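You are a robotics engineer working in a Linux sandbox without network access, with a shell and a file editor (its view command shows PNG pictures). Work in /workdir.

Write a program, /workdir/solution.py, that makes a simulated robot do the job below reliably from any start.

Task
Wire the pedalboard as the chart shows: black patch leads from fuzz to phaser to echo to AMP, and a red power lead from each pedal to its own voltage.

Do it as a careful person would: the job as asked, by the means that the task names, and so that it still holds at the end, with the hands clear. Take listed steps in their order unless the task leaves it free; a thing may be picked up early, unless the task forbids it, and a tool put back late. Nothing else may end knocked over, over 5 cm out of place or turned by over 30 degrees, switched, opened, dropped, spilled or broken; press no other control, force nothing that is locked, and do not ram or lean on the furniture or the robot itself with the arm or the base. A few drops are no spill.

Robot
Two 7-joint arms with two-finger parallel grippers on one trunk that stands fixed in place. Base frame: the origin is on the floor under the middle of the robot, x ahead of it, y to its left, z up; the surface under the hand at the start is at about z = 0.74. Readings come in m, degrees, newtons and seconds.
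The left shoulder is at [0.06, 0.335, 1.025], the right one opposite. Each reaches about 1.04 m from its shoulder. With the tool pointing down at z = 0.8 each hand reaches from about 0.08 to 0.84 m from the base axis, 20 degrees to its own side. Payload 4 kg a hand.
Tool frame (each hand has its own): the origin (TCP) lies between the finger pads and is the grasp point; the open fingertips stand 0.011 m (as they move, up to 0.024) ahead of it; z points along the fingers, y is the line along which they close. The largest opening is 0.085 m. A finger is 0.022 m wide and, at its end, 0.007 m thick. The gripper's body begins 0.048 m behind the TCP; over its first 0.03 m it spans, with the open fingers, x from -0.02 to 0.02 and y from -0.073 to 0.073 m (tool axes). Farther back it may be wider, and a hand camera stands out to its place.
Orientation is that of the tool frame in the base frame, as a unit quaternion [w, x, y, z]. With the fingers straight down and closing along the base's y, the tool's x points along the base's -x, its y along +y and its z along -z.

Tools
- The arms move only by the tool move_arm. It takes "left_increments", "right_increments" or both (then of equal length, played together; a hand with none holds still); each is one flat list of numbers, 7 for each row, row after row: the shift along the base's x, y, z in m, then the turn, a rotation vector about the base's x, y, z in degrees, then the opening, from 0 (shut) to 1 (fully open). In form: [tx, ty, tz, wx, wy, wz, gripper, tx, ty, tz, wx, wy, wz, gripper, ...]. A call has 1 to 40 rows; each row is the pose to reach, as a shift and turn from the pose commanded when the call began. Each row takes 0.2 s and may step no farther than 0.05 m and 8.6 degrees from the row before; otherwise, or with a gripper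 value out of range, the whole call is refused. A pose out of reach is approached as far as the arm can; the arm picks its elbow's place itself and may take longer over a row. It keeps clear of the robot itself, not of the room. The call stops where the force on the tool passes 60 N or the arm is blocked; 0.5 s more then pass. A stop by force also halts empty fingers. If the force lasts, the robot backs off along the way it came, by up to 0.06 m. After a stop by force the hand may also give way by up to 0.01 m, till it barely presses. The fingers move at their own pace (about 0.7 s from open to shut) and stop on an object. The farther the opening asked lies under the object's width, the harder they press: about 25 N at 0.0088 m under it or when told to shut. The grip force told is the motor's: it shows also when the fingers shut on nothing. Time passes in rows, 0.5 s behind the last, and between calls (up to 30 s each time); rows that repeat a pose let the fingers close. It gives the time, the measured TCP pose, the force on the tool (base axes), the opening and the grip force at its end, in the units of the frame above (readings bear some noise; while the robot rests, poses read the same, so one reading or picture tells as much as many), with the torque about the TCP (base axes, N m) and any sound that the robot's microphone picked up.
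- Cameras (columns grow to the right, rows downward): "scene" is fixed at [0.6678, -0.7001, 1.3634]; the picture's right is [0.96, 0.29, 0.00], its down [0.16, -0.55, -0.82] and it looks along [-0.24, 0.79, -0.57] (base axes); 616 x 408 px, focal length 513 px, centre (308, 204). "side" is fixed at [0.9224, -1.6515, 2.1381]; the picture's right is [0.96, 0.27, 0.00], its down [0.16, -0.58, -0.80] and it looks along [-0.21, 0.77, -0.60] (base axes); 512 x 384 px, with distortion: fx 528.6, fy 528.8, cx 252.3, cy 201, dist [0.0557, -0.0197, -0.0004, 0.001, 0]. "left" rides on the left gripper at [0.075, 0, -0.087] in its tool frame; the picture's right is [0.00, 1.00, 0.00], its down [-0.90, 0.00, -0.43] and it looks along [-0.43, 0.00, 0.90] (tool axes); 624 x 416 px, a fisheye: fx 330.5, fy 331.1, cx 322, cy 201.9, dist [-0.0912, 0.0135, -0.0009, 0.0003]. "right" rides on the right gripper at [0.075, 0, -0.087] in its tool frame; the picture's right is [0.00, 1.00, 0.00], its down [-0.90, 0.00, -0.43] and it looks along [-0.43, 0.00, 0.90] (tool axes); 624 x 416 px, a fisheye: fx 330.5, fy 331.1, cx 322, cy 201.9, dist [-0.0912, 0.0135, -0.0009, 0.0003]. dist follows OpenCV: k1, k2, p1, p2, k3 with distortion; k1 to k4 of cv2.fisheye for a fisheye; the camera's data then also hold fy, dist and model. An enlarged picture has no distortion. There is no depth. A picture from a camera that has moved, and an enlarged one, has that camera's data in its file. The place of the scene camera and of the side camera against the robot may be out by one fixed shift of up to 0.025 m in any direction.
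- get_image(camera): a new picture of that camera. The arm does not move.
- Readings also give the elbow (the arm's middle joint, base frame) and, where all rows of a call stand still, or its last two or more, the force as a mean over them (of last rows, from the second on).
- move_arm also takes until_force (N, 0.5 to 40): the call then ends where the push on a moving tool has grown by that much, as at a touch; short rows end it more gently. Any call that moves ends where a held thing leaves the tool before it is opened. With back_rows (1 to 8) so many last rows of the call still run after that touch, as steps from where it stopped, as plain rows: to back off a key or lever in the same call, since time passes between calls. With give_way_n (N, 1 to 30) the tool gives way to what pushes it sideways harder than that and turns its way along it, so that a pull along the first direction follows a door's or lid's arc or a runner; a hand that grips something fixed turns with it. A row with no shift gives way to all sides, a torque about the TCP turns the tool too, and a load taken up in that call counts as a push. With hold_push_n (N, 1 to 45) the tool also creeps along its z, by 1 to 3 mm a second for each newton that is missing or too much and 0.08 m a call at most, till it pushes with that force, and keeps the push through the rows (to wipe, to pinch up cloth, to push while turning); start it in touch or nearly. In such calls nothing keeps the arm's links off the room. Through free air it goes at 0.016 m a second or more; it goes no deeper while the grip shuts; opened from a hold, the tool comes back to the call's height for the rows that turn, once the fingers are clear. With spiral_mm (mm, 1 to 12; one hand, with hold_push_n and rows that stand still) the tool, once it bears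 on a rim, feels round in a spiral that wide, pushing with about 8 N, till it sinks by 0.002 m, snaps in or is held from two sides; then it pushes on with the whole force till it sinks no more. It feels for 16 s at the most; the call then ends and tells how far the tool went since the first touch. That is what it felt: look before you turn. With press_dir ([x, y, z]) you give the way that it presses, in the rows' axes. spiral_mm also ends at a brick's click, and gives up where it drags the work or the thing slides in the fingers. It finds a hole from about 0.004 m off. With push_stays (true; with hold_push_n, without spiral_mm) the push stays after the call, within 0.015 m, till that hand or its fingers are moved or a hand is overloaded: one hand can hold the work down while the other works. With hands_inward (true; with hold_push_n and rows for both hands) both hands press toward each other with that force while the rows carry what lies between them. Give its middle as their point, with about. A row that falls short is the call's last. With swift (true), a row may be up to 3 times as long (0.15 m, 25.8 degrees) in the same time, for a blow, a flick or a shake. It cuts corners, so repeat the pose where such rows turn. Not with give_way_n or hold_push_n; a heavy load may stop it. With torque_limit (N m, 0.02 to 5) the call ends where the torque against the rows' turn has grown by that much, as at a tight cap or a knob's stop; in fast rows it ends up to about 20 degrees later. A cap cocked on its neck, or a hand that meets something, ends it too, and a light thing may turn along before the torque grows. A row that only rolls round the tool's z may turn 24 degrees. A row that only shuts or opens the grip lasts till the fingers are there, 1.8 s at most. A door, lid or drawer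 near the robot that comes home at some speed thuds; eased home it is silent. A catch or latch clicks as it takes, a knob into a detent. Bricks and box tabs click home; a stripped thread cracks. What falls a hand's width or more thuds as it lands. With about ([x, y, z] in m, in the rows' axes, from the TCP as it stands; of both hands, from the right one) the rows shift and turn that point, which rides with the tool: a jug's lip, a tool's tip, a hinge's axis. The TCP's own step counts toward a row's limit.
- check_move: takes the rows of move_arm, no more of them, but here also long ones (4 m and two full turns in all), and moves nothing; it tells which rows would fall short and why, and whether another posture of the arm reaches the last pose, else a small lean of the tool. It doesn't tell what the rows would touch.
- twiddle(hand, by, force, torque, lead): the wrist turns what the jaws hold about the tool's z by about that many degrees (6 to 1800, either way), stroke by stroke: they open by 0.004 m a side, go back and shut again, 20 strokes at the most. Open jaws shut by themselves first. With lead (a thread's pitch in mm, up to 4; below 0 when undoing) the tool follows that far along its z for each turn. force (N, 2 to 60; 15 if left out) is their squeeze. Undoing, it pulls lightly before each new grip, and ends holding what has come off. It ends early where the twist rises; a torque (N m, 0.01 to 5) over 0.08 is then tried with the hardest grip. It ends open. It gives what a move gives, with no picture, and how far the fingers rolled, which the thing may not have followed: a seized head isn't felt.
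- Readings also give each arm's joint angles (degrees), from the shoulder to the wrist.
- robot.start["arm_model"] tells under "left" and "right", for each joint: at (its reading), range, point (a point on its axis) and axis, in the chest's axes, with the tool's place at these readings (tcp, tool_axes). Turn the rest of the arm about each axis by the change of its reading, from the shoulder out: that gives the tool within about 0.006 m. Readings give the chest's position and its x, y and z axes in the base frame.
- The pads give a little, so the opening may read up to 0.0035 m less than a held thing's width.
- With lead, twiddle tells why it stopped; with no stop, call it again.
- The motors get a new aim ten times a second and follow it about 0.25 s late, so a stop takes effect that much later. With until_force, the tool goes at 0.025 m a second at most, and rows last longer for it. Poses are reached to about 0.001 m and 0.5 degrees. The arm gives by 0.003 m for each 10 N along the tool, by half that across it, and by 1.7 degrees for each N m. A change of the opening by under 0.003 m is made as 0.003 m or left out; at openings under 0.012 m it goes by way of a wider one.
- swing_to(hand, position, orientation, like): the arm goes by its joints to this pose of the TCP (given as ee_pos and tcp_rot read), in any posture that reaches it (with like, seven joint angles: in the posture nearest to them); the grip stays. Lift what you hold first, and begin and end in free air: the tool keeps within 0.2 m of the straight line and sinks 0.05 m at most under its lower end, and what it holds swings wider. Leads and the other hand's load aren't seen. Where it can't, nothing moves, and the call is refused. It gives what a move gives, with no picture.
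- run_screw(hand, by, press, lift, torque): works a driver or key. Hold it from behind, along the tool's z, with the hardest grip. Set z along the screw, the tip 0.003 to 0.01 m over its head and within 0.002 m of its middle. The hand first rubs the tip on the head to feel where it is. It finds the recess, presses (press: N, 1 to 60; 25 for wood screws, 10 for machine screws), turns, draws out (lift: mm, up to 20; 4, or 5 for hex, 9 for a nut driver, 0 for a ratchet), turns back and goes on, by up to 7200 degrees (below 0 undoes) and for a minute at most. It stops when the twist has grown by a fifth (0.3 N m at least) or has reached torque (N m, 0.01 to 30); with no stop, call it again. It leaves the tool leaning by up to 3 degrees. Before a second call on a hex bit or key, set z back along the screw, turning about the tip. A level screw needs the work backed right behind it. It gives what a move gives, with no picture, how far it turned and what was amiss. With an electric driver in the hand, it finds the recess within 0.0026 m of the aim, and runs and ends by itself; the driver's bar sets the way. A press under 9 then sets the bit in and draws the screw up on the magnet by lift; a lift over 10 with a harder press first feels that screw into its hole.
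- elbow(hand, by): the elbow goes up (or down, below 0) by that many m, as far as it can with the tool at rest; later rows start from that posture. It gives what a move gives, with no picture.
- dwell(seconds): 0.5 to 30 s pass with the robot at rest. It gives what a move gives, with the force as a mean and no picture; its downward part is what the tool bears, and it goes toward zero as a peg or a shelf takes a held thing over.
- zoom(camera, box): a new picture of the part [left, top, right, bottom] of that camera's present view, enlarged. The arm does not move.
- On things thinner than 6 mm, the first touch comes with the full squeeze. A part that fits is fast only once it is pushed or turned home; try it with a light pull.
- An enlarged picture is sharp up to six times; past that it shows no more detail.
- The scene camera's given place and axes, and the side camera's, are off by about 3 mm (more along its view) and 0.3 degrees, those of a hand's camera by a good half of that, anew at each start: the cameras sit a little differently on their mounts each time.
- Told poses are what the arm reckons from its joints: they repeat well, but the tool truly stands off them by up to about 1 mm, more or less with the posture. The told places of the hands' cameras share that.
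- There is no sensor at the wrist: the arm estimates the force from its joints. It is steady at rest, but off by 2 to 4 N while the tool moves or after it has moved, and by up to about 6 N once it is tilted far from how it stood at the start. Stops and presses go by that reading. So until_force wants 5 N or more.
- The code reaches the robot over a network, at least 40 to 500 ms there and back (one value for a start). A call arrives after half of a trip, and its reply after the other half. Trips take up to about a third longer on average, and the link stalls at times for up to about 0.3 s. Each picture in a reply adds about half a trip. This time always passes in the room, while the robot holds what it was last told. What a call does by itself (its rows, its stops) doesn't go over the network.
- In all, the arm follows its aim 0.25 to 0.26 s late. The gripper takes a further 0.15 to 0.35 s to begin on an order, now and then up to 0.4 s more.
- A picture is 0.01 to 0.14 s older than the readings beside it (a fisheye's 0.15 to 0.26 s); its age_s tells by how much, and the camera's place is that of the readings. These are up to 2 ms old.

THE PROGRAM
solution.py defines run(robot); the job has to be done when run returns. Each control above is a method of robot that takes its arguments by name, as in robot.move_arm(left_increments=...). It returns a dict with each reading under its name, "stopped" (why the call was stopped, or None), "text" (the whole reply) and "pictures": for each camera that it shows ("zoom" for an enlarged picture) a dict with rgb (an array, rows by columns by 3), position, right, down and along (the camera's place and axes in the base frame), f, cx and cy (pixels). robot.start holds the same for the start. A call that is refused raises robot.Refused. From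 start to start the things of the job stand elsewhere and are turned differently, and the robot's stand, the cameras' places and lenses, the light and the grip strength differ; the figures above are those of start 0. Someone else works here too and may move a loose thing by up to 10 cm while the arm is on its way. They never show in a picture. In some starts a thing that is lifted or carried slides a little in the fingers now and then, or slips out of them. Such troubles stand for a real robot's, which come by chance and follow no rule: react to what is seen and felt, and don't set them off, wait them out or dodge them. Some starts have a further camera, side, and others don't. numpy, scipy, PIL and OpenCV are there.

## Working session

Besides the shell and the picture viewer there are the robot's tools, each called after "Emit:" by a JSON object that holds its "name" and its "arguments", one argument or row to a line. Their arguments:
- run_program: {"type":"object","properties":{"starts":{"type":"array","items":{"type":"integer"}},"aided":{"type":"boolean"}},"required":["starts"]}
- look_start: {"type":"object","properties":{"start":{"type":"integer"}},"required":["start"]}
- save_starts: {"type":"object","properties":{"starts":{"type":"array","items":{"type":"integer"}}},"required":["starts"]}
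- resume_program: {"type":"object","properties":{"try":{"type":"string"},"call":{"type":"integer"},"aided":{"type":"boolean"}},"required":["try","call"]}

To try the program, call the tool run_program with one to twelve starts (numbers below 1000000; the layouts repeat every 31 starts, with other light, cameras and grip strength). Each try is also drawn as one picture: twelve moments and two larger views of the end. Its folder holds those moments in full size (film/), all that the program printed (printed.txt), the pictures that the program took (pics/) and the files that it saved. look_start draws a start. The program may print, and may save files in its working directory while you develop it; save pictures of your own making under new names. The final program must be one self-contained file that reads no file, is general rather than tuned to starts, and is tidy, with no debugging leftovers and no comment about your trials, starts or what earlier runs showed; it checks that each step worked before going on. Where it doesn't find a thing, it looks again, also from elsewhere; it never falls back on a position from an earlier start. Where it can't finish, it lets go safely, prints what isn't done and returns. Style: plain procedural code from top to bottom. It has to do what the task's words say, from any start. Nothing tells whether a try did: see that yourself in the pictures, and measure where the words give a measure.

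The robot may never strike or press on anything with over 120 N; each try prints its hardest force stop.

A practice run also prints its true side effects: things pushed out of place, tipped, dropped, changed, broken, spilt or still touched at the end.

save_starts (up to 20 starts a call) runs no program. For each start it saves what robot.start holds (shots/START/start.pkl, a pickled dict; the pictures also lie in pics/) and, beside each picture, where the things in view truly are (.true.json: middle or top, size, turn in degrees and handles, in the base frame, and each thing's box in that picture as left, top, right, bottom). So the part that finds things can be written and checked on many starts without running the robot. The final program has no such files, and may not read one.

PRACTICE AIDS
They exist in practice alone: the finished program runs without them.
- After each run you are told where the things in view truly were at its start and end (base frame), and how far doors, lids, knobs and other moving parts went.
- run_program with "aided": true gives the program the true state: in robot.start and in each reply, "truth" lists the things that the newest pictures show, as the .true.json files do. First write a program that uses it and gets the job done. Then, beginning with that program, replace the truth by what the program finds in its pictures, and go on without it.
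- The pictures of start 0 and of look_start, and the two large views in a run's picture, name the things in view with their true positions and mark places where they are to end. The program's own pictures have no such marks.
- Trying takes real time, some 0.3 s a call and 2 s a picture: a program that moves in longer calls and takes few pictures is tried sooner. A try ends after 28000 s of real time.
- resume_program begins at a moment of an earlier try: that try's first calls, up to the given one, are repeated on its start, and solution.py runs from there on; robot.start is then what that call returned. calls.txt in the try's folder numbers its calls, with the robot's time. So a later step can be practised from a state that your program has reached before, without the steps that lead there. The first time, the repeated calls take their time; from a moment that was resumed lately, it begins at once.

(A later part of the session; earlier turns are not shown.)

```bash
cd /workdir; cat src/e_act.py
```

```text
# ---------------------------------------------------------------- handling a plug

def ready(board, hand):
    return lookout(board, 0.28) if hand == 'right' else (place(board, 0.08, 0.17, 1.03), (board[2], 0, 0))


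def take_turn(robot, job, hand):
    """Have only this hand over the table."""
    if job['working'] == hand:
        return
    if job['working']:
        other = job['working']
        go(robot, other, [ready(job['board'], other), (PARKED[other], (job['board'][2], 0, 0))], 0.0, settle=0)
    go(robot, hand, [ready(job['board'], hand)], 0.0)
    job['working'] = hand


def set_gap(robot, hand, gap):
    return nudge(robot, hand, np.zeros(3), gap, rows=3)


def let_go(robot, hand, gap):
    """Open the fingers and draw them straight up, clear of all cables."""
    if now[hand + '_finger_gap'] < gap - 0.003:
        set_gap(robot, hand, gap)
    position, angles = tool_pose(hand)[0], tool_angles(hand)
    if position[2] < TABLE + 0.10:
        go(robot, hand, [(position * [1, 1, 0] + (TABLE + 0.10) * UP, angles)], gap, step=0.02, settle=0)
    if position[2] < TABLE + 0.16:
        go(robot, hand, [(position * [1, 1, 0] + (TABLE + 0.16) * UP, angles)], gap + 0.012, step=0.03, settle=0)


def holds(hand, width):
    return -0.0036 < now[hand + '_finger_gap'] - width < 0.0016 and now[hand + '_finger_gap'] > 0.0008


def carry(robot, hand, stops):
    """Move what is held through the stops, but not against a cable that has caught."""
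    return go(robot, hand, stops, 0.0, step=0.02, turn=7.0, settle=0, until_force=SNAG)


def lay_down(robot, hand, stops, gap):
    """Carry what is held to the last stop, or as far as it will go, and leave it on the table."""
    position, angles = stops[-1]
    if now[hand + '_finger_gap'] > 0.0008:
        if not carry(robot, hand, stops[:-1] + [(position + 0.012 * UP, angles)]):
            position, angles = tool_pose(hand)[0] * [1, 1, 0] + position[2] * UP, tool_angles(hand)
        go(robot, hand, [(position, angles)], 0.0, step=0.004, settle=0, until_force=8.0)
    let_go(robot, hand, gap)


def close_look(robot, hand, plug):
    """The plug as seen from just above, or None if it is no longer there."""
    frame = (*plug['centre'][:2], plug['yaw'] + 90.0)
    picture = zoom_on(robot, hand, place(frame, [-0.06, -0.06, 0.06, 0.06], [-0.045, 0.045] * 2, TABLE))
    plan = make_plan([picture], frame, (-0.065, 0.065), (-0.05, 0.05))
    seen = centre_plug(plan, polish_plug(plan, plug['kind'], plug['centre'], plug['yaw']))
    log('close look', np.round((seen['centre'] - plug['centre']) @ attitude(plug['yaw']) * 1000, 1), round(wrap(seen['yaw'] - plug['yaw']), 1), round(seen['score'], 2), round(plug['score'], 2))  #D
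    mark('close', plug=plug, seen=seen)  #D
    return seen if seen['score'] > 0.4 else None


def pinch(robot, grip):
    """Come down from the hover, shut the fingers and tell whether they hold something of the right width."""
    hand, position, angles = grip['hand'], grip['position'], grip['angles']
    if go(robot, hand, [(position + 0.016 * UP, angles)], grip['gap'], step=0.01, until_force=SNAG):
        go(robot, hand, [(position, angles)], grip['gap'], step=0.004, until_force=9.0)
        log('down', np.round((tool_pose(hand)[0] - position) * 1000, 1), now[hand + '_force'], now['stopped'])  #D
        if tool_pose(hand)[0][2] < position[2] + 0.0018:
            set_gap(robot, hand, 0.0)
            log('gap', now[hand + '_finger_gap'], now[hand + '_grasp_force'], now[hand + '_force'])  #D
            return holds(hand, grip['width'])
    return False


def find_socket(robot, hand, board, kind, socket):
    """The board, shifted so that the socket is where the camera sees it between the fingers; None if unseen."""
    cell, half, search = 0.0002, (26 if kind == 'patch' else 23), 45
    z, u = np.mgrid[half + search:-half - search - 1:-1, -half - search:half + search + 1] * cell
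    grid = place(board, SOCKETS[socket] + u, 0.0, JACK_Z + z)
    picture = zoom_on(robot, hand, place(board, SOCKETS[socket] + np.array([-0.02, 0.02] * 2), [-0.02, -0.02, 0.075, 0.075], JACK_Z))
    radius = np.hypot(*np.mgrid[-half:half + 1, -half:half + 1]) * cell
    pattern = radius > 0.0038 if kind == 'patch' else abs(radius - 0.00375) < 0.0003
    face = sample(picture, np.float32(picture['rgb']).mean(2), grid)
    match = cv2.matchTemplate(face, cv2.GaussianBlur(np.float32(pattern), (0, 0), 1.5), cv2.TM_CCOEFF_NORMED)
    row, column = np.unravel_index(match.argmax(), match.shape)
    eye = picture['position']
    sight = grid[row + half, column + half] - eye
    shift = eye + sight * (JACK_Z - eye[2]) / sight[2] - place(board, SOCKETS[socket], 0.0, JACK_Z)
    log('socket', socket, round(float(match.max()), 2), np.round(np.array(on_board((0, 0, board[2]), shift)) * 1000, 1))  #D
    mark('socket', board=board, socket=socket, kind=kind)  #D
    return board + [shift[0], shift[1], 0.0] if match.max() > (0.7 if kind == 'patch' else 0.5) else None


def press(robot, hand, inward, travel, limit, gap):
    """Push inward in short steps, up to a snap, the force limit or the end of the travel. Gives how far the hand went.

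    The arm yields under the push; the aim makes up for that and gives way to side forces, so the plug stays straight."""
    (start, axes), idle = tool_pose(hand), np.array(now[hand + '_force'])
    slope = np.tan(np.radians(tool_angles(hand)[1]))
    aim, relief, load = np.zeros(3), np.zeros(3), np.zeros(3)
    gone, stalls = 0.0, 0
    while not now['snapped'] and gone < travel and stalls < 3 and now[hand + '_finger_gap'] > 0.001:
        force, lag = -load @ inward, aim @ inward - gone
        step = np.clip(min((limit - force) / 2200, limit / 1500 - lag), 0.0, 0.003 if force < 4.0 else 0.002)
        side = load + force * inward
        relief = np.clip(relief + 0.0002 * side * ramp(np.linalg.norm(side), 2.0, 5.0), -0.0025, 0.0025)
        shift = (aim @ inward + step) * inward + relief + slope * max(lag, 0.0) * UP - aim
        turn = Rotation.from_matrix(axes @ tool_pose(hand)[1].T).as_rotvec(degrees=True)
        reply = nudge(robot, hand, shift, gap, rows=2, turn=np.clip(turn, -0.7, 0.7) * (force > 4.0))
        aim, before = aim + shift, gone
        gone, load = (tool_pose(hand)[0] - start) @ inward, now[hand + '_force'] - idle
        stalls = stalls + 1 if step < 0.001 and gone - before < 0.0006 else 0
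        log('   push aim %.1f gone %.1f F %.1f' % (aim @ inward * 1000, gone * 1000, -load @ inward), np.round(load @ attitude(bearing(inward)) * [1, 1, -1], 1)[1:], now[hand + '_finger_gap'], np.round(relief * 1000, 1), 'SNAP' * now['snapped'])  #D
        if reply['stopped']:
            break
    position, axes_now = tool_pose(hand)
    if aim @ inward - gone > 0.0015 and not reply['stopped']:
        nudge(robot, hand, position - start - aim, gap)
    return gone


def push_home(robot, board, grip, depth):
    """Close the fingers behind the barrel of a plug that stands in its socket, and push it till it snaps."""
    hand, shape, inward = grip['hand'], PLUGS[grip['kind']], heading(board[2])
    full, gap = shape['tip'] - BARREL, shape['cable'] + 0.0015
    for limit in (19.0, 25.0):
        log('BOOT', round(depth, 4))  #D
        position, angles = socket_stop(board, grip, depth - 0.034)
        set_gap(robot, hand, 0.022)
        go(robot, hand, [(position, angles), (position - 0.009 * UP, angles)], 0.022, step=0.006, until_force=SNAG)
        set_gap(robot, hand, gap)
        press(robot, hand, inward, full - depth + 0.016, limit, gap)
        if now['snapped']:
            return True
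        depth -= 0.004
    return False


def insert(robot, board, grip, rise):
    """Work the plug into its socket. Gives 'home', 'out' (it is before the socket again) or 'stuck'."""
    hand, full = grip['hand'], PLUGS[grip['kind']]['tip'] - BARREL
    travel, limit, enough = (0.016, 11.0, 0.008) if grip['kind'] == 'patch' else (full + 0.006, 16.0, 0.004)
    now['snapped'] = False
    go(robot, hand, [socket_stop(board, grip, -0.005, rise)], 0.0, step=0.01, until_force=SNAG)
    depth = press(robot, hand, heading(board[2]), travel + 0.005, limit, 0.0) - 0.005
    if depth < enough and not now['snapped']:
        log('PULL', round(depth, 4))  #D
        return 'out' if carry(robot, hand, [socket_stop(board, grip, -STAND_OFF)]) or depth < 0.003 else 'stuck'
    return 'home' if now['snapped'] or push_home(robot, board, grip, min(depth, full - 0.004)) else 'stuck'


def take(robot, grip):
    """Go above the grip's place, look closely at its plug and pinch. Gives the grip as it is held, or None."""
    hand, plug = grip['hand'], grip['plug']
    arrived = go(robot, hand, grip_stops(grip)[:1], grip['gap'])
    seen = arrived and plug and close_look(robot, hand, plug)
    if seen:
        grip = take_grip(dict(grip, plug=seen), seen['centre'] - grip['rest'] * heading(seen['yaw']), seen['yaw'] + grip['turn'])
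    if arrived and (seen or 'socket' not in grip) and pinch(robot, grip):
        return grip
    let_go(robot, hand, grip['gap'])
    return None


def connect(robot, job, grip):
    """Take the plug, carry it to its socket and push it home; else put it back. Gives what became of it."""
    hand, board = grip['hand'], job['board']
    grip = take(robot, grip)
    if not grip:
        return 'out'
    position, axes = tool_pose(hand)
    grip['held'] = (grip['plug']['centre'] - position) @ axes * [1, 0, 1]
    way = carry_stops(board, grip)
    arrived = carry(robot, hand, way[:3]) and holds(hand, grip['width'])
    arrived = arrived and go(robot, hand, way[3:], 0.0, step=0.012, until_force=SNAG)
    log('carried', arrived, now[hand + '_finger_gap'], now[hand + '_force'], now[hand + '_joint angles'])  #D
    for rise in (0.0, 0.003, -0.003) if arrived else ():
        seen = find_socket(robot, hand, board, grip['kind'], grip['socket']) if holds(hand, grip['width']) else None
        if seen is None:
            break
        board = seen
        result = insert(robot, board, grip, rise)
        if result != 'out':
            let_go(robot, hand, grip['width'] + 0.009)
            return result
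    above = tool_pose(hand)[0] * [1, 1, 0] + max(way[2][0][2], tool_pose(hand)[0][2]) * UP
    lifted = tool_pose(hand)[0][2] > way[0][0][2] + 0.02
    lay_down(robot, hand, [(above, tool_angles(hand)), way[1]] * int(lifted) + [way[0]], grip['gap'])
    return 'out'


# ---------------------------------------------------------------- the job

def search_board(robot, job):
    """Look for the board afresh, with the right hand out of the fixed camera's way."""
    for spot, yaw in (((0.40, -0.30, 1.20), 0.0), ((0.36, -0.02, 1.20), 45.0), ((0.30, -0.62, 1.16), 0.0)):
        go(robot, 'right', [(np.array(spot), (yaw, 10, 0))], 0.0)
        board, score = spot_board([note(robot.get_image(camera=c))['pictures'][c] for c in ('scene', 'right')])
        log('search', board, score)  #D
        if score > 2.0:
            job['board'] = board
            return


def survey(robot, job):
    """Look down on the table; update the board's pose and give the plan, or None if the board isn't found."""
    take_turn(robot, job, 'right')
    for attempt in range(4):
        board = job['board']
        go(robot, 'right', [lookout(board, (0.28, 0.22, 0.33)[(job['view'] + attempt) % 3])], 0.0)
        pictures = [zoom_on(robot, 'right', place(board, [a, a, b, b], [-0.11, 0.31] * 2, [BOX_Z[1], TABLE] * 2))
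                    for a, b in ((-0.09, 0.3), (0.22, 0.61))]
        fitted, match = fit_board(pictures, board)
        log('survey', np.round(fitted, 4), round(match, 2), now['clock'])  #D
        if match < 0.2:
            search_board(robot, job)
            continue
        job['board'] = fitted
        if np.hypot(*(fitted - board)[:2]) < 0.03:
            mark('survey', board=fitted, seated=job['seated'], earlier=job['earlier'], table=job['table'])  #D
            return make_plan(pictures, fitted, (-0.1, 0.64), (-0.03, 0.34))
    return None


def check_seats(robot, job):
    """Survey the table, and strike off the sockets that are seen to be empty from two sides. Gives the plan."""
    suspects = [(kind, sockets, socket) for kind in PLUGS for sockets in job['seated'][kind] for socket in sockets]
    for look in range(2):
        plan = survey(robot, job)
        if plan is None:
            return None
        suspects = [(kind, sockets, socket) for kind, sockets, socket in suspects if seat_score(plan, job['board'], kind, socket) < 0.3]
        if not suspects:
            break
        log('SUSPECT', [s[2] for s in suspects])  #D
        job['view'] += 1
    for kind, sockets, socket in suspects:
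        sockets.remove(socket)
        job['stuck'].discard(socket)
    return plan


def read_table(job, plan):
    """The leads of each kind, each with how sure their pairing is. Adds to the plan where there is room."""
    job['table'] = job['table'] or table_outline(plan)
    map_hidden(plan, filled(job))
    found, leads, plugs = {}, [], []
    for kind in PLUGS:
        loose = find_plugs(plan, job['table'], kind)
        found[kind] = find_leads(plan, job['table'], kind, loose, job['seated'][kind], job['earlier'][kind])
        job['earlier'][kind] = [np.array([end['centre'] for end in lead['ends']]) for lead in found[kind][0]
                                if all(end and 'socket' not in end for end in lead['ends'])]
        leads += found[kind][0]
        plugs += [plug for plug in loose if plug['score'] > 0.6]
    map_room(plan, leads, plugs)
    map_overhead(plan, leads, filled(job))
    return found


def plug_one_end(robot, job, plan, ends, sockets, done, most_risk):
    """Try the best grip that plugs one of the ends into one of the sockets. Tells whether there was one."""
    grips, refusals = [], []
    for (lead, end), socket in itertools.product(ends, sockets):
        plug = lead['ends'][end]
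        if plug and within(job['table'], plug['centre']) > 0.0 and failures(job, plug['centre']) % 3 < 2:
            risk = 0.0 if done else mate_risk(job, lead, end, socket)
            grips += [dict(grip, cost=grip['cost'] + risk + 2.5 * failures(job, plug['centre']))
                      for grip in (plugging_grips(job, plan, plug, socket) if risk < most_risk else ())]
    for grip in sorted(grips, key=lambda grip: grip['cost']):
        sort = (grip['hand'], grip['socket'], grip['plug']['yaw'])
        if refusals.count(sort) == 3:
            continue
        take_turn(robot, job, grip['hand'])
        home = socket_stop(job['board'], grip, PLUGS[grip['kind']]['tip'] - BARREL + 0.006)
        log('try', grip['hand'], grip['socket'], np.int32(np.array(on_board(job['board'], grip['plug']['centre'])) * 1000), grip['angles'][1:], grip['lean'], 'gap', round(grip['gap'], 4), 'retreat', round(grip['retreat'], 3), round(grip['cost'], 1))  #D
        if can_follow(robot, grip['hand'], grip_stops(grip) + carry_stops(job['board'], grip) + [home]):
            result = connect(robot, job, grip)
            log({'home': 'SEATED', 'out': 'FAILED', 'stuck': 'STUCK'}[result], grip['socket'], now['clock'])  #D
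            if result == 'out':
                job['failed'].append(grip['plug']['centre'])
            else:
                done.append(grip['socket'])
                job['stuck'].update([grip['socket']] * (result == 'stuck'))
            return True
        refusals.append(sort)
    return False


def best_shifts(job, plan, ends, leads, connections):
    """The best ways to lay one of the ends where it can be seen and taken, clear of the connections."""
    grips = sorted((grip for lead, end in ends for grip in shifting_grips(job, plan, lead, end, leads)), key=lambda grip: grip['cost'])
    shifts, spots = [], []
    for grip in grips:
        spot = (grip['hand'], grip['rest'], grip['yaw'], grip['turn'])
        if spots.count(spot) < 2 and len(spots) < 24:
            spots.append(spot)
            shifts += filter(None, [lay_stops(job, plan, grip, connections)])
    return sorted(shifts, key=lambda shift: shift['cost'])


def shift_one_end(robot, job, shifts):
    """Carry out the first of the shifts that the arm can follow. Tells whether there was one."""
    for shift in shifts[:8]:
        take_turn(robot, job, shift['hand'])
        log('SHIFT', shift['hand'], np.int32(np.array(on_board(job['board'], shift['point'])) * 1000), np.round(shift['angles']), shift['rest'], 'to', np.int32(np.array(on_board(job['board'], shift['bed'])) * 1000), int(wrap(shift['bed_yaw'] - job['board'][2])), round(shift['cost'], 1))  #D
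        if can_follow(robot, shift['hand'], grip_stops(shift) + shift['stops']):
            job['failed'].append(shift['point'])
            if take(robot, shift):
                lay_down(robot, shift['hand'], shift['stops'], shift['gap'])
                plug = shift['lead']['ends'][shift['end']]
                for pair in job['earlier'][plug['kind']] if plug else ():
                    pair[np.all(pair == plug['centre'], axis=1)] = shift['bed']
            return True
    return False


def loose_ends(leads):
    return [(lead, end) for lead in leads if lead['ends'][0] and 'socket' not in lead['ends'][0] for end in (0, 1)]


def make_way(robot, job, plan, ends, leads, kind, index):
    """Lay aside one of the ends that the connection would cover. Tells whether there was one to move."""
    board = job['board']
    later = made(job) + list(WIRING['patch']) + [WIRING[kind][index]]
    plugs = [(lead['ends'][end], lead, end) for lead, end in ends if lead['ends'][end] and lead['ends'][end]['score'] > 0.6]
    for plug, lead, end in sorted(plugs, key=lambda item: on_board(board, item[0]['centre'])[1]):
        if clear_of(board, [WIRING[kind][index]], plug['centre']) < 0.027 and failures(job, plug['centre']) < 3:
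            log('WAY', np.int32(np.array(on_board(job['board'], plug['centre'])) * 1000))  #D
            shifts = [shift for shift in best_shifts(job, plan, [(lead, end)], leads, later) if shift['cost'] < 16]
            if shift_one_end(robot, job, shifts):
                return True
    return False


def next_step(robot, job, plan, kind, index, attempt):
    """Bring a connection one step on: make way for it, plug in one end, or lay a plug where it can be taken."""
    board, found = job['board'], read_table(job, plan)
    (leads, margin), all_leads = found[kind], found['patch'][0] + found['power'][0]
    log('leads', [(round(l['cost'], 1), [e and (e.get('socket') or (*np.int32(np.array(on_board(job['board'], e['centre'])) * 1000).tolist(), int(wrap(e['yaw'] - job['board'][2])), round(float(e['score']), 2))) for e in l['ends']]) for l in leads], round(margin, 1))  #D
    done = job['seated'][kind][index]
    sockets = [socket for socket in WIRING[kind][index] if socket not in done]
    if done:
        ends = [(lead, 1) for lead in leads if lead['ends'][0] and lead['ends'][0].get('socket') == done[0]]
        unsure = margin < 3.0 or ends[0][0]['ends'][1] is None
        if unsure and attempt == 0:
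            log('UNSURE')  #D
            return
        if not (unsure and attempt < 4) and plug_one_end(robot, job, plan, ends, sockets, done, np.inf):
            return
    else:
        ends = sorted(loose_ends(leads), key=lambda e: on_board(board, e[0]['ends'][e[1]]['centre'])[1] if e[0]['ends'][e[1]] else 1.0)
        ends = [(lead, end) for lead, end in ends if lead is ends[0][0] or attempt >= 9]
        others = [(lead, end) for lead, end in loose_ends(all_leads) if not any(lead is chosen for chosen, _ in ends)]
        if attempt < 7 and make_way(robot, job, plan, others, all_leads, kind, index):
            return
        if plug_one_end(robot, job, plan, ends, sockets, done, 5.5 if attempt < 8 else np.inf):
            return
        ends = ends[:1] if attempt < 8 else ends
    if not shift_one_end(robot, job, best_shifts(job, plan, ends, all_leads, made(job))):
        job['failed'] += [lead['ends'][end]['centre'] for lead, end in ends if lead['ends'][end]]
        log('NOTHING TO DO')  #D


def wire(robot, job):
    """Work through the connections in the chart's order. One that won't go is left till the others are made."""
    connections = [(kind, index) for kind in WIRING for index in range(3)]
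    tries = dict.fromkeys(connections, 0)
    for step in range(80):
        plan = check_seats(robot, job)
        unmade = [c for c in connections if len(job['seated'][c[0]][c[1]]) < 2 and tries[c] < 20]
        if plan is None or not unmade:
            return
        kind, index = min(unmade, key=lambda c: tries[c] // 14)
        before = len(filled(job))
        next_step(robot, job, plan, kind, index, tries[kind, index])
        progress = len(filled(job)) > before
        tries[kind, index] = 0 if progress else tries[kind, index] + 1
        job['view'] = 0 if progress else job['view'] + 1


def run(robot):
    note(robot.start)
    for hand in SHOULDER:
        lenses[hand] = mount(hand, robot.start['pictures'][hand])
    board, score = spot_board([robot.start['pictures'][camera] for camera in ('scene', 'left', 'right')])
    job = {'board': board, 'table': None, 'working': None, 'view': 0, 'failed': [], 'stuck': set(),
           'seated': {kind: [[], [], []] for kind in WIRING}, 'earlier': {kind: [] for kind in WIRING}}
    try:
        for hand in ('left', 'right'):
            flip_wrist(robot, hand)
            true_camera(robot, hand)
            if hand == 'left':
                go(robot, hand, [(PARKED[hand], (board[2], 0, 0))], 0.0, settle=0)
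        if score < 2.0:
            search_board(robot, job)
        wire(robot, job)
    except robot.Refused as refusal:
        print('The robot refused a move:', refusal)
        let_go(robot, job['working'] or 'right', 0.024)
    missing = [socket for socket in SOCKETS if socket not in filled(job) or socket in job['stuck']]
    print('Not plugged home: ' + ', '.join(missing) if missing else 'All six leads are connected.')
```

```bash
cd /workdir; cat src/b_board.py src/c_leads.py
```

```text
# ---------------------------------------------------------------- the board

def pedal_colours(rgb):
    """How red (fuzz), yellow (phaser) and blue (echo) each pixel is."""
    c = cv2.GaussianBlur(np.float32(rgb), (0, 0), 1.0)
    r, g, b = np.moveaxis(c / (c.sum(2, keepdims=True) + 30), 2, 0)
    red = ramp(r - g, 0.15, 0.28) * ramp(g - b, 0.14, 0.08)
    yellow = ramp(g - b, 0.12, 0.22) * ramp(r - g, -0.03, 0.02) * ramp(r - g, 0.24, 0.17)
    blue = ramp(b - r, 0.12, 0.2) * ramp(g - r, 0.06, 0.12)
    return np.float32(np.dstack([red, yellow, blue]))


def spot_board(pictures):
    """Search the whole workspace for the three pedals in their row; gives the board and a score."""
    cell = 0.008
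    y, x = np.mgrid[-0.9:0.9:cell, -0.2:1.4:cell]
    grid = np.dstack([x, y, np.full_like(x, BOX_Z[1])])
    plan = sum(sample(p, pedal_colours(p['rgb']), grid) for p in pictures)
    dy, dx = np.mgrid[-36:37, -36:37] * cell
    best = (-1.0, None)
    for yaw in np.arange(-180.0, 180.0, 3.0):
        u, v = on_board((0, 0, yaw), np.dstack([dx, dy, 0 * dx]))
        score = 0
        for k, middle in enumerate(PEDALS):
            far = np.maximum(abs(u + 0.234 - middle), abs(v))
            top, around = far < 0.047, (far > 0.06) & (far < 0.085) & (v < 0.05)
            kernel = np.float32(top / top.sum() - 0.5 * around / around.sum())
            score = score + np.sqrt(np.maximum(cv2.filter2D(plan[..., k], -1, kernel, borderType=cv2.BORDER_CONSTANT), 0))
        at = np.unravel_index(score.argmax(), score.shape)
        if score[at] > best[0]:
            best = (score[at], np.array([*place((x[at], y[at], yaw), -0.234, 0.05, 0)[:2], yaw]))
    return best[1], best[0]


def outline_match(board, views, reach):
    """How well each pedal's outline follows the edge of its colour, from 0 to 1."""
    scores = np.zeros(3)
    for k, middle in enumerate(PEDALS):
        u, v, z = np.meshgrid([middle - 0.0495, middle + 0.0495], [-0.0995, -0.0005], BOX_Z)
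        corners = place(board, u.ravel(), v.ravel(), z.ravel())
        total, count = 0.0, 0.0
        for picture, colours in views:
            hull = cv2.convexHull(np.float32(project(picture, corners)))[:, 0]
            edges = np.roll(hull, -1, 0) - hull
            lengths = np.linalg.norm(edges, axis=1) + 1e-6
            inward = edges[:, ::-1] * [-1, 1] / lengths[:, None] * reach
            along = hull[:, None] + edges[:, None] * np.linspace(0.1, 0.9, 14)[:, None]
            inner, outer = (ndimage.map_coordinates(colours[k], (along + side * inward[:, None]).T[::-1], order=1, cval=np.nan)
                            for side in (1, -1))
            total += np.nansum((inner - outer) * lengths)
            count += np.sum(np.isfinite(inner - outer) * lengths)
        scores[k] = total / max(count, 2000.0)
    return scores


def fit_board(pictures, board):
    """Refine the board's pose on the pedals' outlines; gives it with the worst pedal's match."""
    colours = [pedal_colours(p['rgb']) for p in pictures]
    for reach, move in ((20.0, 0.02), (7.0, 0.006), (2.5, 0.002)):
        views = [(p, [cv2.GaussianBlur(c[..., k], (0, 0), reach * 0.7) for k in range(3)]) for p, c in zip(pictures, colours)]
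        simplex = np.vstack([board, board + np.diag([move, move, 200 * move])])
        board = optimize.minimize(lambda b: -outline_match(b, views, reach).sum(), board, method='Nelder-Mead',
                                  options=dict(initial_simplex=simplex, maxfev=110, xatol=1e-4, fatol=1e-4)).x
    return board, outline_match(board, views, 5.0).min()


def lookout(board, u):
    """A pose of the right hand from which its camera sees the table in front of the board."""
    options = []
    for v in np.arange(0.14, 0.36, 0.03):
        angles = (board[2], np.degrees(np.arctan2(v, 0.44)) - 29.5, 0.0)
        axes = attitude(*angles)
        position = place(board, u, v, TABLE + 0.44) - axes @ CAMERA
        options.append((min(reach_margin('right', position, axes), 0.06) - 0.1 * v, position, angles))
    return max(options, key=lambda option: option[0])[1:]


# ---------------------------------------------------------------- the leads

def lead_marks(rgb):
    """Per pixel of a plan at 1 mm: black cable, red lead, brightness against the ground, and bare table."""
    c = np.float32(rgb)
    ground = cv2.dilate(np.float32(cv2.medianBlur(rgb, 41)) + 4, np.ones((31, 31)))
    light, pale = c.max(2), c.min(2)
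    share = c / (c.sum(2, keepdims=True) + 30)
    red = ramp(share[..., 0] - share[..., 1], 0.08, 0.28) * ramp(share[..., 1] - share[..., 2], 0.13, 0.08)
    dip = 1 - light / np.minimum(cv2.morphologyEx(light, cv2.MORPH_CLOSE, np.ones((17, 17))) + 4, 1.1 * ground.max(2))
    grey = (pale > 0.7 * np.percentile(pale, 75)) & (share[..., 0] - share[..., 2] < 0.1)
    green = share[..., 1] - np.maximum(share[..., 0], share[..., 2]) > 0.04
    return {'patch': ramp(dip, 0.25, 0.65), 'power': red, 'bare': np.float32(grey | green), 'light': c[..., 1] / ground[..., 1]}


def make_plan(pictures, frame, u_range, v_range):
    """The table seen from above at 1 mm a pixel, from pictures that share one viewpoint."""
    v, u = np.mgrid[v_range[0]:v_range[1]:0.001, u_range[0]:u_range[1]:0.001]
    grid = place(frame, u, v, TABLE + 0.005)
    plan = {'frame': frame, 'corner': (u_range[0], v_range[0]), 'eye': np.array(pictures[0]['position'])}
    depth = np.zeros(u.shape)
    for picture in pictures:
        pixels = np.float32(project(picture, grid))
        inside = np.minimum(pixels, np.array(picture['rgb'].shape[1::-1]) - 1 - pixels).min(2)
        rgb = cv2.remap(picture['rgb'], pixels[..., 0], pixels[..., 1], cv2.INTER_LINEAR, borderMode=cv2.BORDER_REPLICATE)
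        for name, mark in lead_marks(rgb).items():
            plan[name] = np.float32(np.where(inside > depth, mark, plan.get(name, 0.0)))
        depth = np.maximum(depth, inside)
    plan['seen'] = np.float32(depth > 0)
    return plan


def plan_pixels(plan, points):
    """Where points show on the plan: along the line of sight down to its level."""
    eye = plan['eye']
    flat = eye + (points - eye) * (eye[2] - TABLE - 0.005) / (eye[2] - points[..., 2:])
    u, v = on_board(plan['frame'], flat)
    return np.array([v - plan['corner'][1], u - plan['corner'][0]]) * 1000


def read(plan, name, points):
    return ndimage.map_coordinates(plan[name], plan_pixels(plan, np.asarray(points)), order=1)


def plug_score(plan, kind, centres, yaws):
    """How much the plan looks like a plug with its barrel at each centre, pointing along each yaw."""
    ahead, aside = heading(yaws)[:, None, None], heading(yaws + 90.0)[:, None, None]

    def spots(name, along, across, up=0.0):
        along, across = np.array(along)[:, None, None], np.array(across)[:, None]
        return read(plan, name, centres[:, None, None] + (along * ahead + across * aside + up * UP) / 1000)

    def mean(*where):
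        return spots(*where).mean((1, 2))

    def ridge(along, middle, side):
        top, flanks = spots('light', along, middle).max(2), []
        for rim in (spots('light', along, s * np.array(side)).min(2) for s in (-1, 1)):
            flanks.append(ramp(top - rim, 0.04, 0.22) * (0.35 + 0.65 * ramp(rim / np.clip(top, 0.5, 1.0), 0.36, 0.5)))
        return np.sqrt(flanks[0] * flanks[1]).mean(1)

    barrel, pin = (-12, -7, -2, 3, 8, 12), (20, 26, 32, 38, 42)
    if kind == 'power':
        body = mean('power', barrel, (-4, 0, 4))
        tail = mean('power', (-20, -25, -30), (0,))
        clear = 1 - np.minimum(*(mean('power', (17, 20), (-4, 0, 4), up) for up in (-4, 4)))
        clear *= np.minimum(*(mean('power', (11, 13), (-3, 3), up) for up in (-3, 3)))
        waist = 1 - mean('power', (-26, -30), (-5, 5))
        flanks = 1 - mean('power', barrel, (-7.5, 7.5))
        return body ** 1.5 * np.sqrt(tail * clear * waist * flanks) * (0.8 + 0.2 * ridge((18, 21), (0,), (4,)))
    boot = mean('patch', (-17, -18.5), (-2.8, 0, 2.8), 2) ** 1.5 * mean('patch', (-22, -26, -30), (0,))
    metal = ramp(mean('light', (-13, -11), (-2, 0, 2), 5), 0.35, 0.75) * (1 - mean('power', barrel + pin, (0,)))
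    body = ridge(barrel, (-3, 0, 3), (7, 8.5))
    dull = ramp(mean('light', pin, (-8, 8)) - mean('light', pin, (-2, 0, 2)), 0.04, 0.2) * (1 - mean('patch', (50, 54), (-3, 0, 3)))
    return np.sqrt(boot * metal * body * (0.15 + 0.85 * np.maximum(ridge(pin, (-1.2, 1.2), (3.5, 5)), 0.8 * dull)))


def polish_plug(plan, kind, centre, yaw):
    for move in (0.0016, 0.0016, 0.0008, 0.0004):
        dx, dy, turn = (g.ravel() for g in np.mgrid[-2:3, -2:3, -2:3])
        centres, yaws = centre + np.c_[dx, dy, 0 * dx] * move, yaw + turn * move * 2000
        scores = plug_score(plan, kind, centres, yaws)
        centre, yaw = centres[scores.argmax()], yaws[scores.argmax()]
    return {'kind': kind, 'centre': centre, 'yaw': wrap(yaw), 'score': scores.max()}


def centre_plug(plan, plug):
    """The plug, shifted sideways and turned to lie evenly between the edges of its outline."""
    shape = PLUGS[plug['kind']]
    along = np.r_[np.arange(-0.012, 0.013, 0.003), np.arange(0.024, shape['tip'] - 0.002, 0.003)]
    half = np.where(along < BARREL, shape['radius'], 0.0031)
    shift, turn = (g.reshape(-1, 1) for g in np.mgrid[-0.005:0.0051:0.00025, -8:8.1:1.0])
    yaws = plug['yaw'] + turn
    centres = plug['centre'] + shift[..., None] * heading(plug['yaw'] + 90.0)

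    def spots(name, along, across):
        return read(plan, name, centres + np.c_[along] * heading(yaws) + np.c_[across] * heading(yaws + 90.0))

    score = 1.0
    for side in (-1, 1):
        step = spots('light', along, side * (half - 0.0007)) - spots('light', along, side * (half + 0.0007))
        boot = spots(plug['kind'], [-0.019, -0.021, -0.023, -0.026], side * np.array([0.0035, 0.003, 0.0025, 0.0018]))
        score = score * np.sqrt(np.minimum(abs(step), 0.25)).mean(1) * boot.mean(1)
    return dict(plug, centre=centres[score.argmax(), 0], yaw=wrap(yaws[score.argmax(), 0]))


def find_plugs(plan, table, kind):
    """The plugs of a kind that lie on the table, likeliest first."""
    thick = cv2.blur(plan[kind], (5, 5)) > (0.75 if kind == 'power' else 0.6)
    v, u = np.array(np.nonzero(thick[::2, ::2])) * 0.002 + np.array(plan['corner'])[::-1, None]
    seeds = place(plan['frame'], u, v, TABLE + PLUGS[kind]['radius'])
    yaws = np.tile(np.arange(0.0, 360.0, 10.0), len(seeds))
    centres = np.repeat(seeds, 36, 0) + (0.019 if kind == 'patch' else 0.0) * heading(yaws)
    scores = plug_score(plan, kind, centres, yaws) * (read(plan, 'hidden', centres) < 0.5)
    plugs = []
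    for _ in range(24):
        if scores.max(initial=0) < 0.25:
            break
        best = scores.argmax()
        plug = polish_plug(plan, kind, centres[best], yaws[best])
        scores[np.linalg.norm(centres - centres[best], axis=1) < 0.009] = 0
        offsets = [(plug['centre'] - p['centre']) @ attitude(p['yaw']) for p in plugs]
        if not any(abs(d[0]) < 0.03 and abs(d[1]) < 0.008 for d in offsets):
            plugs.append(plug)
    plugs = [p for p in plugs if p['score'] > 0.4 and within(table, p['centre']) > -0.015 and read(plan, 'hidden', [p['centre']]) < 0.5]
    return sorted(plugs, key=lambda p: -p['score'])


def plug_line(plug, start, end):
    return plug['centre'] + np.arange(start, end, 0.001)[:, None] * heading(plug['yaw'])


def paint(plan, image, points, width, value):
    cv2.polylines(image, [np.int32(np.round(plan_pixels(plan, points)[::-1].T))], False, value, width)


def map_hidden(plan, sockets):
    """Add to the plan where the board and the plugs in these sockets hide the table."""
    board, hidden = plan['frame'], np.zeros(plan['seen'].shape, np.uint8)
    paint(plan, hidden, place(board, [-0.01, 0.478], -0.010, BOX_Z[0]), 46, 1)
    for socket in sockets:
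        paint(plan, hidden, place(board, SOCKETS[socket], [0.0, 0.028], JACK_Z), 15, 1)
    plan['hidden'] = np.float32(hidden)


def table_outline(plan):
    """The table top as a convex outline: corners, and the inward normals of the edges from them."""
    labels = ndimage.label(ndimage.binary_opening(plan['bare'] > 0.5, iterations=2))[0]
    v, u = np.mgrid[0.03:0.12:0.005, 0.05:0.45:0.005]
    row, column = np.int32(plan_pixels(plan, place(plan['frame'], u, v, TABLE)))
    top = np.isin(labels, labels[row, column]) & (labels > 0)
    hull = cv2.approxPolyDP(cv2.convexHull(cv2.findNonZero(np.uint8(top))), 2.0, True)[:, 0] / 1000 + plan['corner']
    corners = place(plan['frame'], hull[:, 0], hull[:, 1], 0.0)
    normals = heading(bearing(np.roll(corners, -1, 0) - corners) + 90.0)
    return corners, normals * np.sign(np.sum((corners.mean(0) - corners) * normals, 1))[:, None]


def within(table, points):
    """How far points lie inside the table's edge."""
    corners, normals = table
    return (np.asarray(points) @ normals.T - np.sum(corners * normals, 1)).min(-1)


def seated_plug(board, kind, socket):
    return {'kind': kind, 'centre': place(board, SOCKETS[socket], BARREL + 0.001, JACK_Z), 'yaw': board[2], 'socket': socket}


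def seat_score(plan, board, kind, socket):
    """How much it looks as if a plug stood in the socket, from 0 to 1."""
    u, v = np.meshgrid(SOCKETS[socket] + np.arange(-0.006, 0.0061, 0.001), np.arange(0.022, 0.048, 0.002), indexing='ij')
    marks = np.minimum(*(read(plan, kind, place(board, u + side, v, JACK_Z)) for side in (-0.001, 0.001)))
    if kind == 'patch':
        marks = np.where(v > 0.032, marks, 0.0) * 1.8
    return min(marks.mean(1).max(), 1.0)


def cable_heights(first, second, lengths):
    """A cable lies on the table but for the stretch that hangs down from a seated plug."""
    lift = np.zeros_like(lengths)
    for plug, distance in ((first, lengths), (second, CABLE - lengths)):
        if plug and 'socket' in plug:
            t = ramp(distance, 0.0, 0.14)
            lift = np.maximum(lift, 1 - t * t * (3 - 2 * t))
    return TABLE + 0.003 + lift * (JACK_Z - TABLE - 0.003)


def trace(plan, table, plug, ends):
    """Follow a plug's cable. Gives a cost and a path to each of the ends; an end of None stands for any place."""
    step, turns = 0.005, np.array([0.0, -6, 6, -13, 13, -22, 22, -34, 34, -48, 48])
    lengths = np.arange(1, 73) * step
    heights = cable_heights(plug, ends[0], lengths)
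    points, yaws, costs = (plug['centre'] - TAIL * heading(plug['yaw']))[None], np.array([plug['yaw'] + 180.0]), np.zeros(1)
    history, best = [(points, None)], [(np.inf, 0, 0)] * len(ends)
    for k, (length, height) in enumerate(zip(lengths, heights), 1):
        parents = np.repeat(np.arange(len(points)), len(turns))
        turn = np.tile(turns, len(points))
        yaws, start = yaws[parents] + turn, points[parents]
        points = start + step * heading(yaws)
        points[:, 2] = height
        seen = (read(plan, plug['kind'], points) + read(plan, plug['kind'], (start + points) / 2)) / 2
        beyond = 0.004 - within(table, points)
        seen = np.where(beyond > 0, np.maximum(seen, 0.7 - 0.4 * ramp(beyond, 0.03, 0.08)), seen)
        seen = seen + (0.5 - seen) * read(plan, 'hidden', points)
        costs = costs[parents] + 1.0 - seen + np.where(beyond > 0, 0.25, 0.5) * np.minimum((turn / 25) ** 2, abs(turn) / 25)
        order = np.argsort(costs)[:18000]
        grain = np.where((beyond[order] > 0) | (costs[order] > costs.min() + 2.0), 2.0, 1.0)[:, None]
        cells = np.int64(np.round(np.c_[points[order, :2] / 0.002, yaws[order] % 360 / 10] / grain) * grain) @ [1 << 24, 1 << 8, 1]
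        keep = order[np.sort(np.unique(cells, return_index=True)[1])[:2000]]
        points, yaws, costs = points[keep], yaws[keep], costs[keep]
        history.append((points, parents[keep]))
        for i, end in enumerate(ends if abs(length - CABLE) < 0.06 else ()):
            total = costs + ((length - CABLE) / 0.014) ** 2
            if end:
                along, across, _ = ((points - end['centre']) @ attitude(end['yaw'])).T
                miss = np.hypot(np.maximum(abs(along - TAIL) - 0.003, 0), across)
                total = total + (miss / 0.003) ** 2 + (wrap(yaws - end['yaw']) / 30) ** 2
            best[i] = min(best[i], (total.min(), k, total.argmin()))
    found = []
    for cost, k, index in best:
        path = []
        for points, parents in history[k::-1]:
            path.append(points[index])
            index = 0 if parents is None else parents[index]
        found.append((min(cost, 45.0), np.array(path[::-1])))
    return found


def overlap(first, second):
    if first['path'] is None or second['path'] is None:
        return 0.0
    gaps = np.linalg.norm(first['path'][:, None, :2] - second['path'][:, :2], axis=2).min(1)
    return 0.3 * ramp(gaps, 0.004, 0.0025).sum()


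def pair_doubt(first, second, earlier):
    """Plugs more likely share a lead if they did so in these places before, or else lie side by side."""
    ends = np.array([first['centre'], second['centre']])
    doubt = 2.0 * ramp(abs(np.linalg.norm(ends[0] - ends[1]) - 0.035), 0.003, 0.015)
    doubt += 2.0 * ramp(abs(wrap(first['yaw'] - second['yaw'])), 8.0, 30.0)
    for before in earlier:
        for order in (before, before[::-1]):
            doubt = min(doubt, 4.0 * ramp(np.linalg.norm(ends - order, axis=1), 0.004, 0.03).sum() - 3.0)
    return doubt


def find_leads(plan, table, kind, plugs, seated, earlier):
    """Sort the plugs and cables of a kind into three leads. seated lists the sockets filled so far, lead by lead.

    A lead has two ends (None where one can't be seen) and the path of its cable. Also gives by how much
    the next best reading, with another mate for a half-connected lead, is worse."""
    known = [[seated_plug(plan['frame'], kind, socket) for socket in sockets] for sockets in seated if sockets]
    plugs = plugs[:8 - sum(map(len, known))]
    weak = [15 * max(0.0, 0.8 - p['score']) for p in plugs] + [9.0]
    groups = []
    for ends in known:
        mates = ends[1:] or plugs + [None]
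        groups.append([{'ends': [ends[0], mate], 'path': path, 'uses': {i} if mate and not ends[1:] else set(),
                        'cost': cost + (0 if ends[1:] else weak[i])}
                       for i, (mate, (cost, path)) in enumerate(zip(mates, trace(plan, table, ends[0], mates)))])
    if len(known) < 3:
        traces = [trace(plan, table, plug, plugs + [None]) for plug in plugs]
        fresh = [{'ends': [None, None], 'path': None, 'uses': set(), 'cost': 45.0}]
        for i, plug in enumerate(plugs):
            fresh.append({'ends': [plug, None], 'path': traces[i][-1][1], 'uses': {i}, 'cost': traces[i][-1][0] + weak[i] + weak[-1]})
            for j in range(i):
                a, b = (i, j) if traces[i][j][0] < traces[j][i][0] else (j, i)
                cost = traces[a][b][0] + weak[i] + weak[j] + pair_doubt(plugs[i], plugs[j], earlier)
                fresh.append({'ends': [plugs[a], plugs[b]], 'path': traces[a][b][1], 'uses': {i, j}, 'cost': cost})
        groups += [fresh[:1] + sorted(fresh[1:], key=lambda lead: lead['cost'])[:18]] * (3 - len(known))
    readings = [(0.0, [])]
    for group in groups:
        readings = [(cost + lead['cost'] + sum(overlap(lead, other) for other in leads), leads + [lead])
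                    for cost, leads in readings for lead in group if not any(lead['uses'] & other['uses'] for other in leads)]
        readings = sorted(readings, key=lambda reading: reading[0])[:150]
    cost, leads = readings[0]
    rivals = [c for c, others in readings if any(b['uses'] - a['uses'] for a, b in zip(leads[:len(known)], others))]
    return leads, min(rivals, default=cost + 50.0) - cost
```

```bash
cd /workdir/dev; python3 lg.py '024*' | cut -c1-2500
```

```text
024_start1  | 11:shift@173,40/4>247,110 | 25:FUZZOUT@245,110 BOOT2[59] STUCK[77] SUSPECT[80] SUSPECT[83] | 83:FUZZOUT@74,49 r19 BOOT2[119] | 141:PHASERIN@216,101 BOOT2[180] STUCK[205] SUSPECT[208] SUSPECT[211] | 211:PHASERIN@110,21 r48 FAILED[216] | 219:shift@104,61/40>198,76 go!222 | 227:PHASERIN@110,22 r47 FAILED[232] | 235:shift@103,32/12>231,110 go!239 | 244:shift@104,78/60>170,63 go!247 | 252:shift@110,35/12>231,110 | 266:PHASERIN@237,115 BOOT2[303] STUCK[323] | 326:PHASEROUT@154,107 | 370:ECHOIN@273,148 BOOT2[409] | 434:AMP@111,195 BOOT2[470] UNSURE[491] | 494:shift@278,257/90>372,149(c15) | 508:ECHOOUT@379,149 go!550 go!551 | 553:SUPPLY9V@310,61 | 577:FUZZ9V@202,125 | 601:SUPPLY18V@245,180 | 625:PHASER18V@235,217 | 650:SUPPLY12V@286,248 | 675:shift@223,132/4>216,193(c15) high | 685:shift@228,125/12>172,172 | 699:ECHO12V@175,171 

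024_start10  | 11:L shift@158,33/4>247,74 go!24 | 31:shift@198,61/50>252,144(c10) | 44:shift@137,109/50>125,113 | 57:way@85,110/40>65,187(c14) go!64 | 70:way@113,142/-30>37,136 go!75 | 84:L PHASERIN@254,148 PULL[106] PULL[118] PULL[128] FAILED[134] | 140:PHASERIN@212,109 BOOT2[176] | 198:L FUZZOUT@246,140 BOOT2[236] | 261:way@385,65/12>494,110 | 276:way@470,133/90>481,141(c12) | 289:way@303,103/4>168,98 | 303:shift@12,164/40>46,154(c13) | 316:L PHASEROUT@197,180 BOOT2[355] STUCK[376] UNSURE[382] | 385:shift@57,193/40>241,107 | 398:shift@120,228/80>230,132(c12) go!402 empty | 409:shift@133,231/90>150,208(c14) chk! | 409:L shift@133,231/90>150,208(c14) | 430:L shift@124,215/130>160,176(c16) go!439 SUSPECT[450] SUSPECT[453] | 453:way@247,94/4>495,106 | 467:shift@173,31/12>243,95 go!471 | 476:shift@176,58/40>362,94 go!482 | 489:shift@183,30/12>243,96 THUD501 | 504:ECHOIN@498,107 BOOT2[542] STUCK[563] SUSPECT[566] SUSPECT[569] | 569:L way@214,132/4>151,157 | 589:ECHOIN@413,29 r39 FAILED[594] | 597:ECHOIN@418,28 r40 FAILED[602] | 605:shift@408,41/12>495,110 go!609 | 614:shift@413,68/40>471,102 go!617 | 622:shift@420,80/50>468,104 empty | 633:shift@401,73/40>458,102 | 646:ECHOIN@460,106 PULL[666] BOOT2[695] STUCK[705] SUSPECT[708] SUSPECT[711] | 711:shift@429,100/70>482,96 go!717 go!720 | 724:ECHOIN@412,31 r37 FAILED[729] | 732:ECHOIN@418,32 r37 FAILED[737] | 740:shift@408,45/12>377,104 | 752:shift@419,81/50>483,99 go!756 high | 761:ECHOIN@419,29 r40 FAILED[766] | 769:ECHOIN@407,30 r39 FAILED[774] | 777:ECHOIN@412,30 r39 FAILED[782] | 785:ECHOIN@419,28 r41 FAILED[790] | 793:PHASEROUT@157,141 UNSURE[840] | 843:L shift@161,232/130>230,190(c11) go!853 | 865:L shift@148,228/130>201,180 high | 881:L shift@161,213/150>210,192(c11) go!891 | 902:L shift@158,191/170>218,210(c19) chk! |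 902:L shift@158,191/170>218,210(c19) go!912 | 922:L shift@142,217/140>198,187 empty | 941:L shift@163,231/130>203,185(c12) go!951 | 963:L shift@159,212/150>210,192(c14) go!973 | 984:L shift@138,200/150>196,199(c13) chk! | 984:L shift@138,200/150>196,199(c13) high | 1000:L shift@157,196/160>208,204(c17) chk! | 1000:L shift@159,177/180>217,222(c28) chk! | 1000:L shift@159,177/180>217,222(c28) go!1011 | 1021:L shift@154,200/160>211,203(c17) chk! | 1021:L shift@154,200/160>211,203(c18) go!1031 | 1041:L shift@146,233/120>188,181 high | 1056:L shift@157,191/170>216,211(c24) chk! | 1056:L shift@157,191/170>216,211(c24) go!1066 | 1076:L shift@163,239/120>231,179(c15) go!1085 | 1096:shift@426,96/70>

024_start21  | 11:PHASERIN@207,61 BOOT2[44] | 66:FUZZOUT@204,99 BOOT2[97] | 119:way@454,69/40>485,172 | 132:PHASEROUT@213,160 BOOT2[166] | 187:ECHOIN@274,193 | 231:way@348,48/12>364,191 | 245:way@436,164/4>468,205 | 259:AMP@217,238 BOOT2[294] | 316:shift@288,296/4>235,243 | 330:shift@243,249/4>187,232 | 344:shift@196,253/4>235,220 | 358:ECHOOUT@241,230 BOOT2[384] | 411:SUPPLY9V@466,207 | 436:shift@421,81/40>325,172 high | 445:shift@421,89/40>325,172 high | 454:shift@419,92/40>325,172(c13) go!460 go!463 | 467:shift@336,157/130>301,89(c15) | 480:shift@259,133/50>198,174 | 493:FUZZ9V@170,191 | 519:PHASER18V@257,154 UNSURE[544] | 547:NNNNNNNNNNNNN | 586:SUPPLY12V@327,233 | 609:ECHO12V@305,275 | 634:NNNNNN 

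024_start5  | 11:shift@139,40/4>235,97 go!19 | 25:shift@195,104/40>103,85 high | 34:shift@247,61/-30>305,141 go!42 | 48:shift@227,232/120>202,108(c12) | 61:way@219,76/-30>288,121 | 75:way@136,174/-30>10,83 | 89:shift@87,131/120>188,115(c12) | 102:shift@8,79/4>43,132 | 116:shift@213,132/-30>146,153 | 130:PHASERIN@300,126 | 169:FUZZOUT@259,199 | 212:way@495,88/90>485,162(c12) high | 221:way@498,91/90>485,161(c14) high | 230:PHASEROUT@147,159 | 274:ECHOIN@263,57 BOOT2[306] | 329:way@322,46/4>168,109 | 343:way@367,125/4>252,195 | 357:shift@2,162/40>41,113 chk! | 357:shift@2,162/40>41,113 | 371:L AMP@61,117 BOOT2[409] | 437:ECHOOUT@114,222 BOOT2[473] | 498:shift@235,129/40>153,101 high | 507:way@242,127/50>222,196(c13) | 520:SUPPLY9V@270,190 | 545:FUZZ9V@223,167 PULL[566] BOOT2[591] STUCK[606] SUSPECT[609] SUSPECT[612] UNSURE[612] | 615:shift@209,129/120>278,85(c44) | 626:shift@228,77/4>172,106(c15) high go!632 | 636:FUZZ9V@259,143 high FAILED[643] | 646:shift@272,136/12>246,200(c15) high | 656:shift@240,123/80>175,112(c15) | 669:FUZZ9V@128,131 | 693:shift@196,57/220>281,83(c45) go!697 high | 702:shift@189,134/4>204,184 | 717:shift@212,170/4>156,171 | 732:shift@172,158/4>204,195 | 746:SUPPLY18V@320,191 | 771:PHASER18V@287,240 | 796:shift@213,189/4>156,196 | 810:shift@169,191/4>228,196 | 824:shift@233,190/4>180,183 | 838:shift@224,112/230>139,95(c32) go!844 go!849 | 851:shift@96,58/40>135,179(c24) go!855 high | 860:shift@94,58/40>146,180(c27) | 873:SUPPLY12V@152,204 | 897:ECHO12V@219,186 
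```

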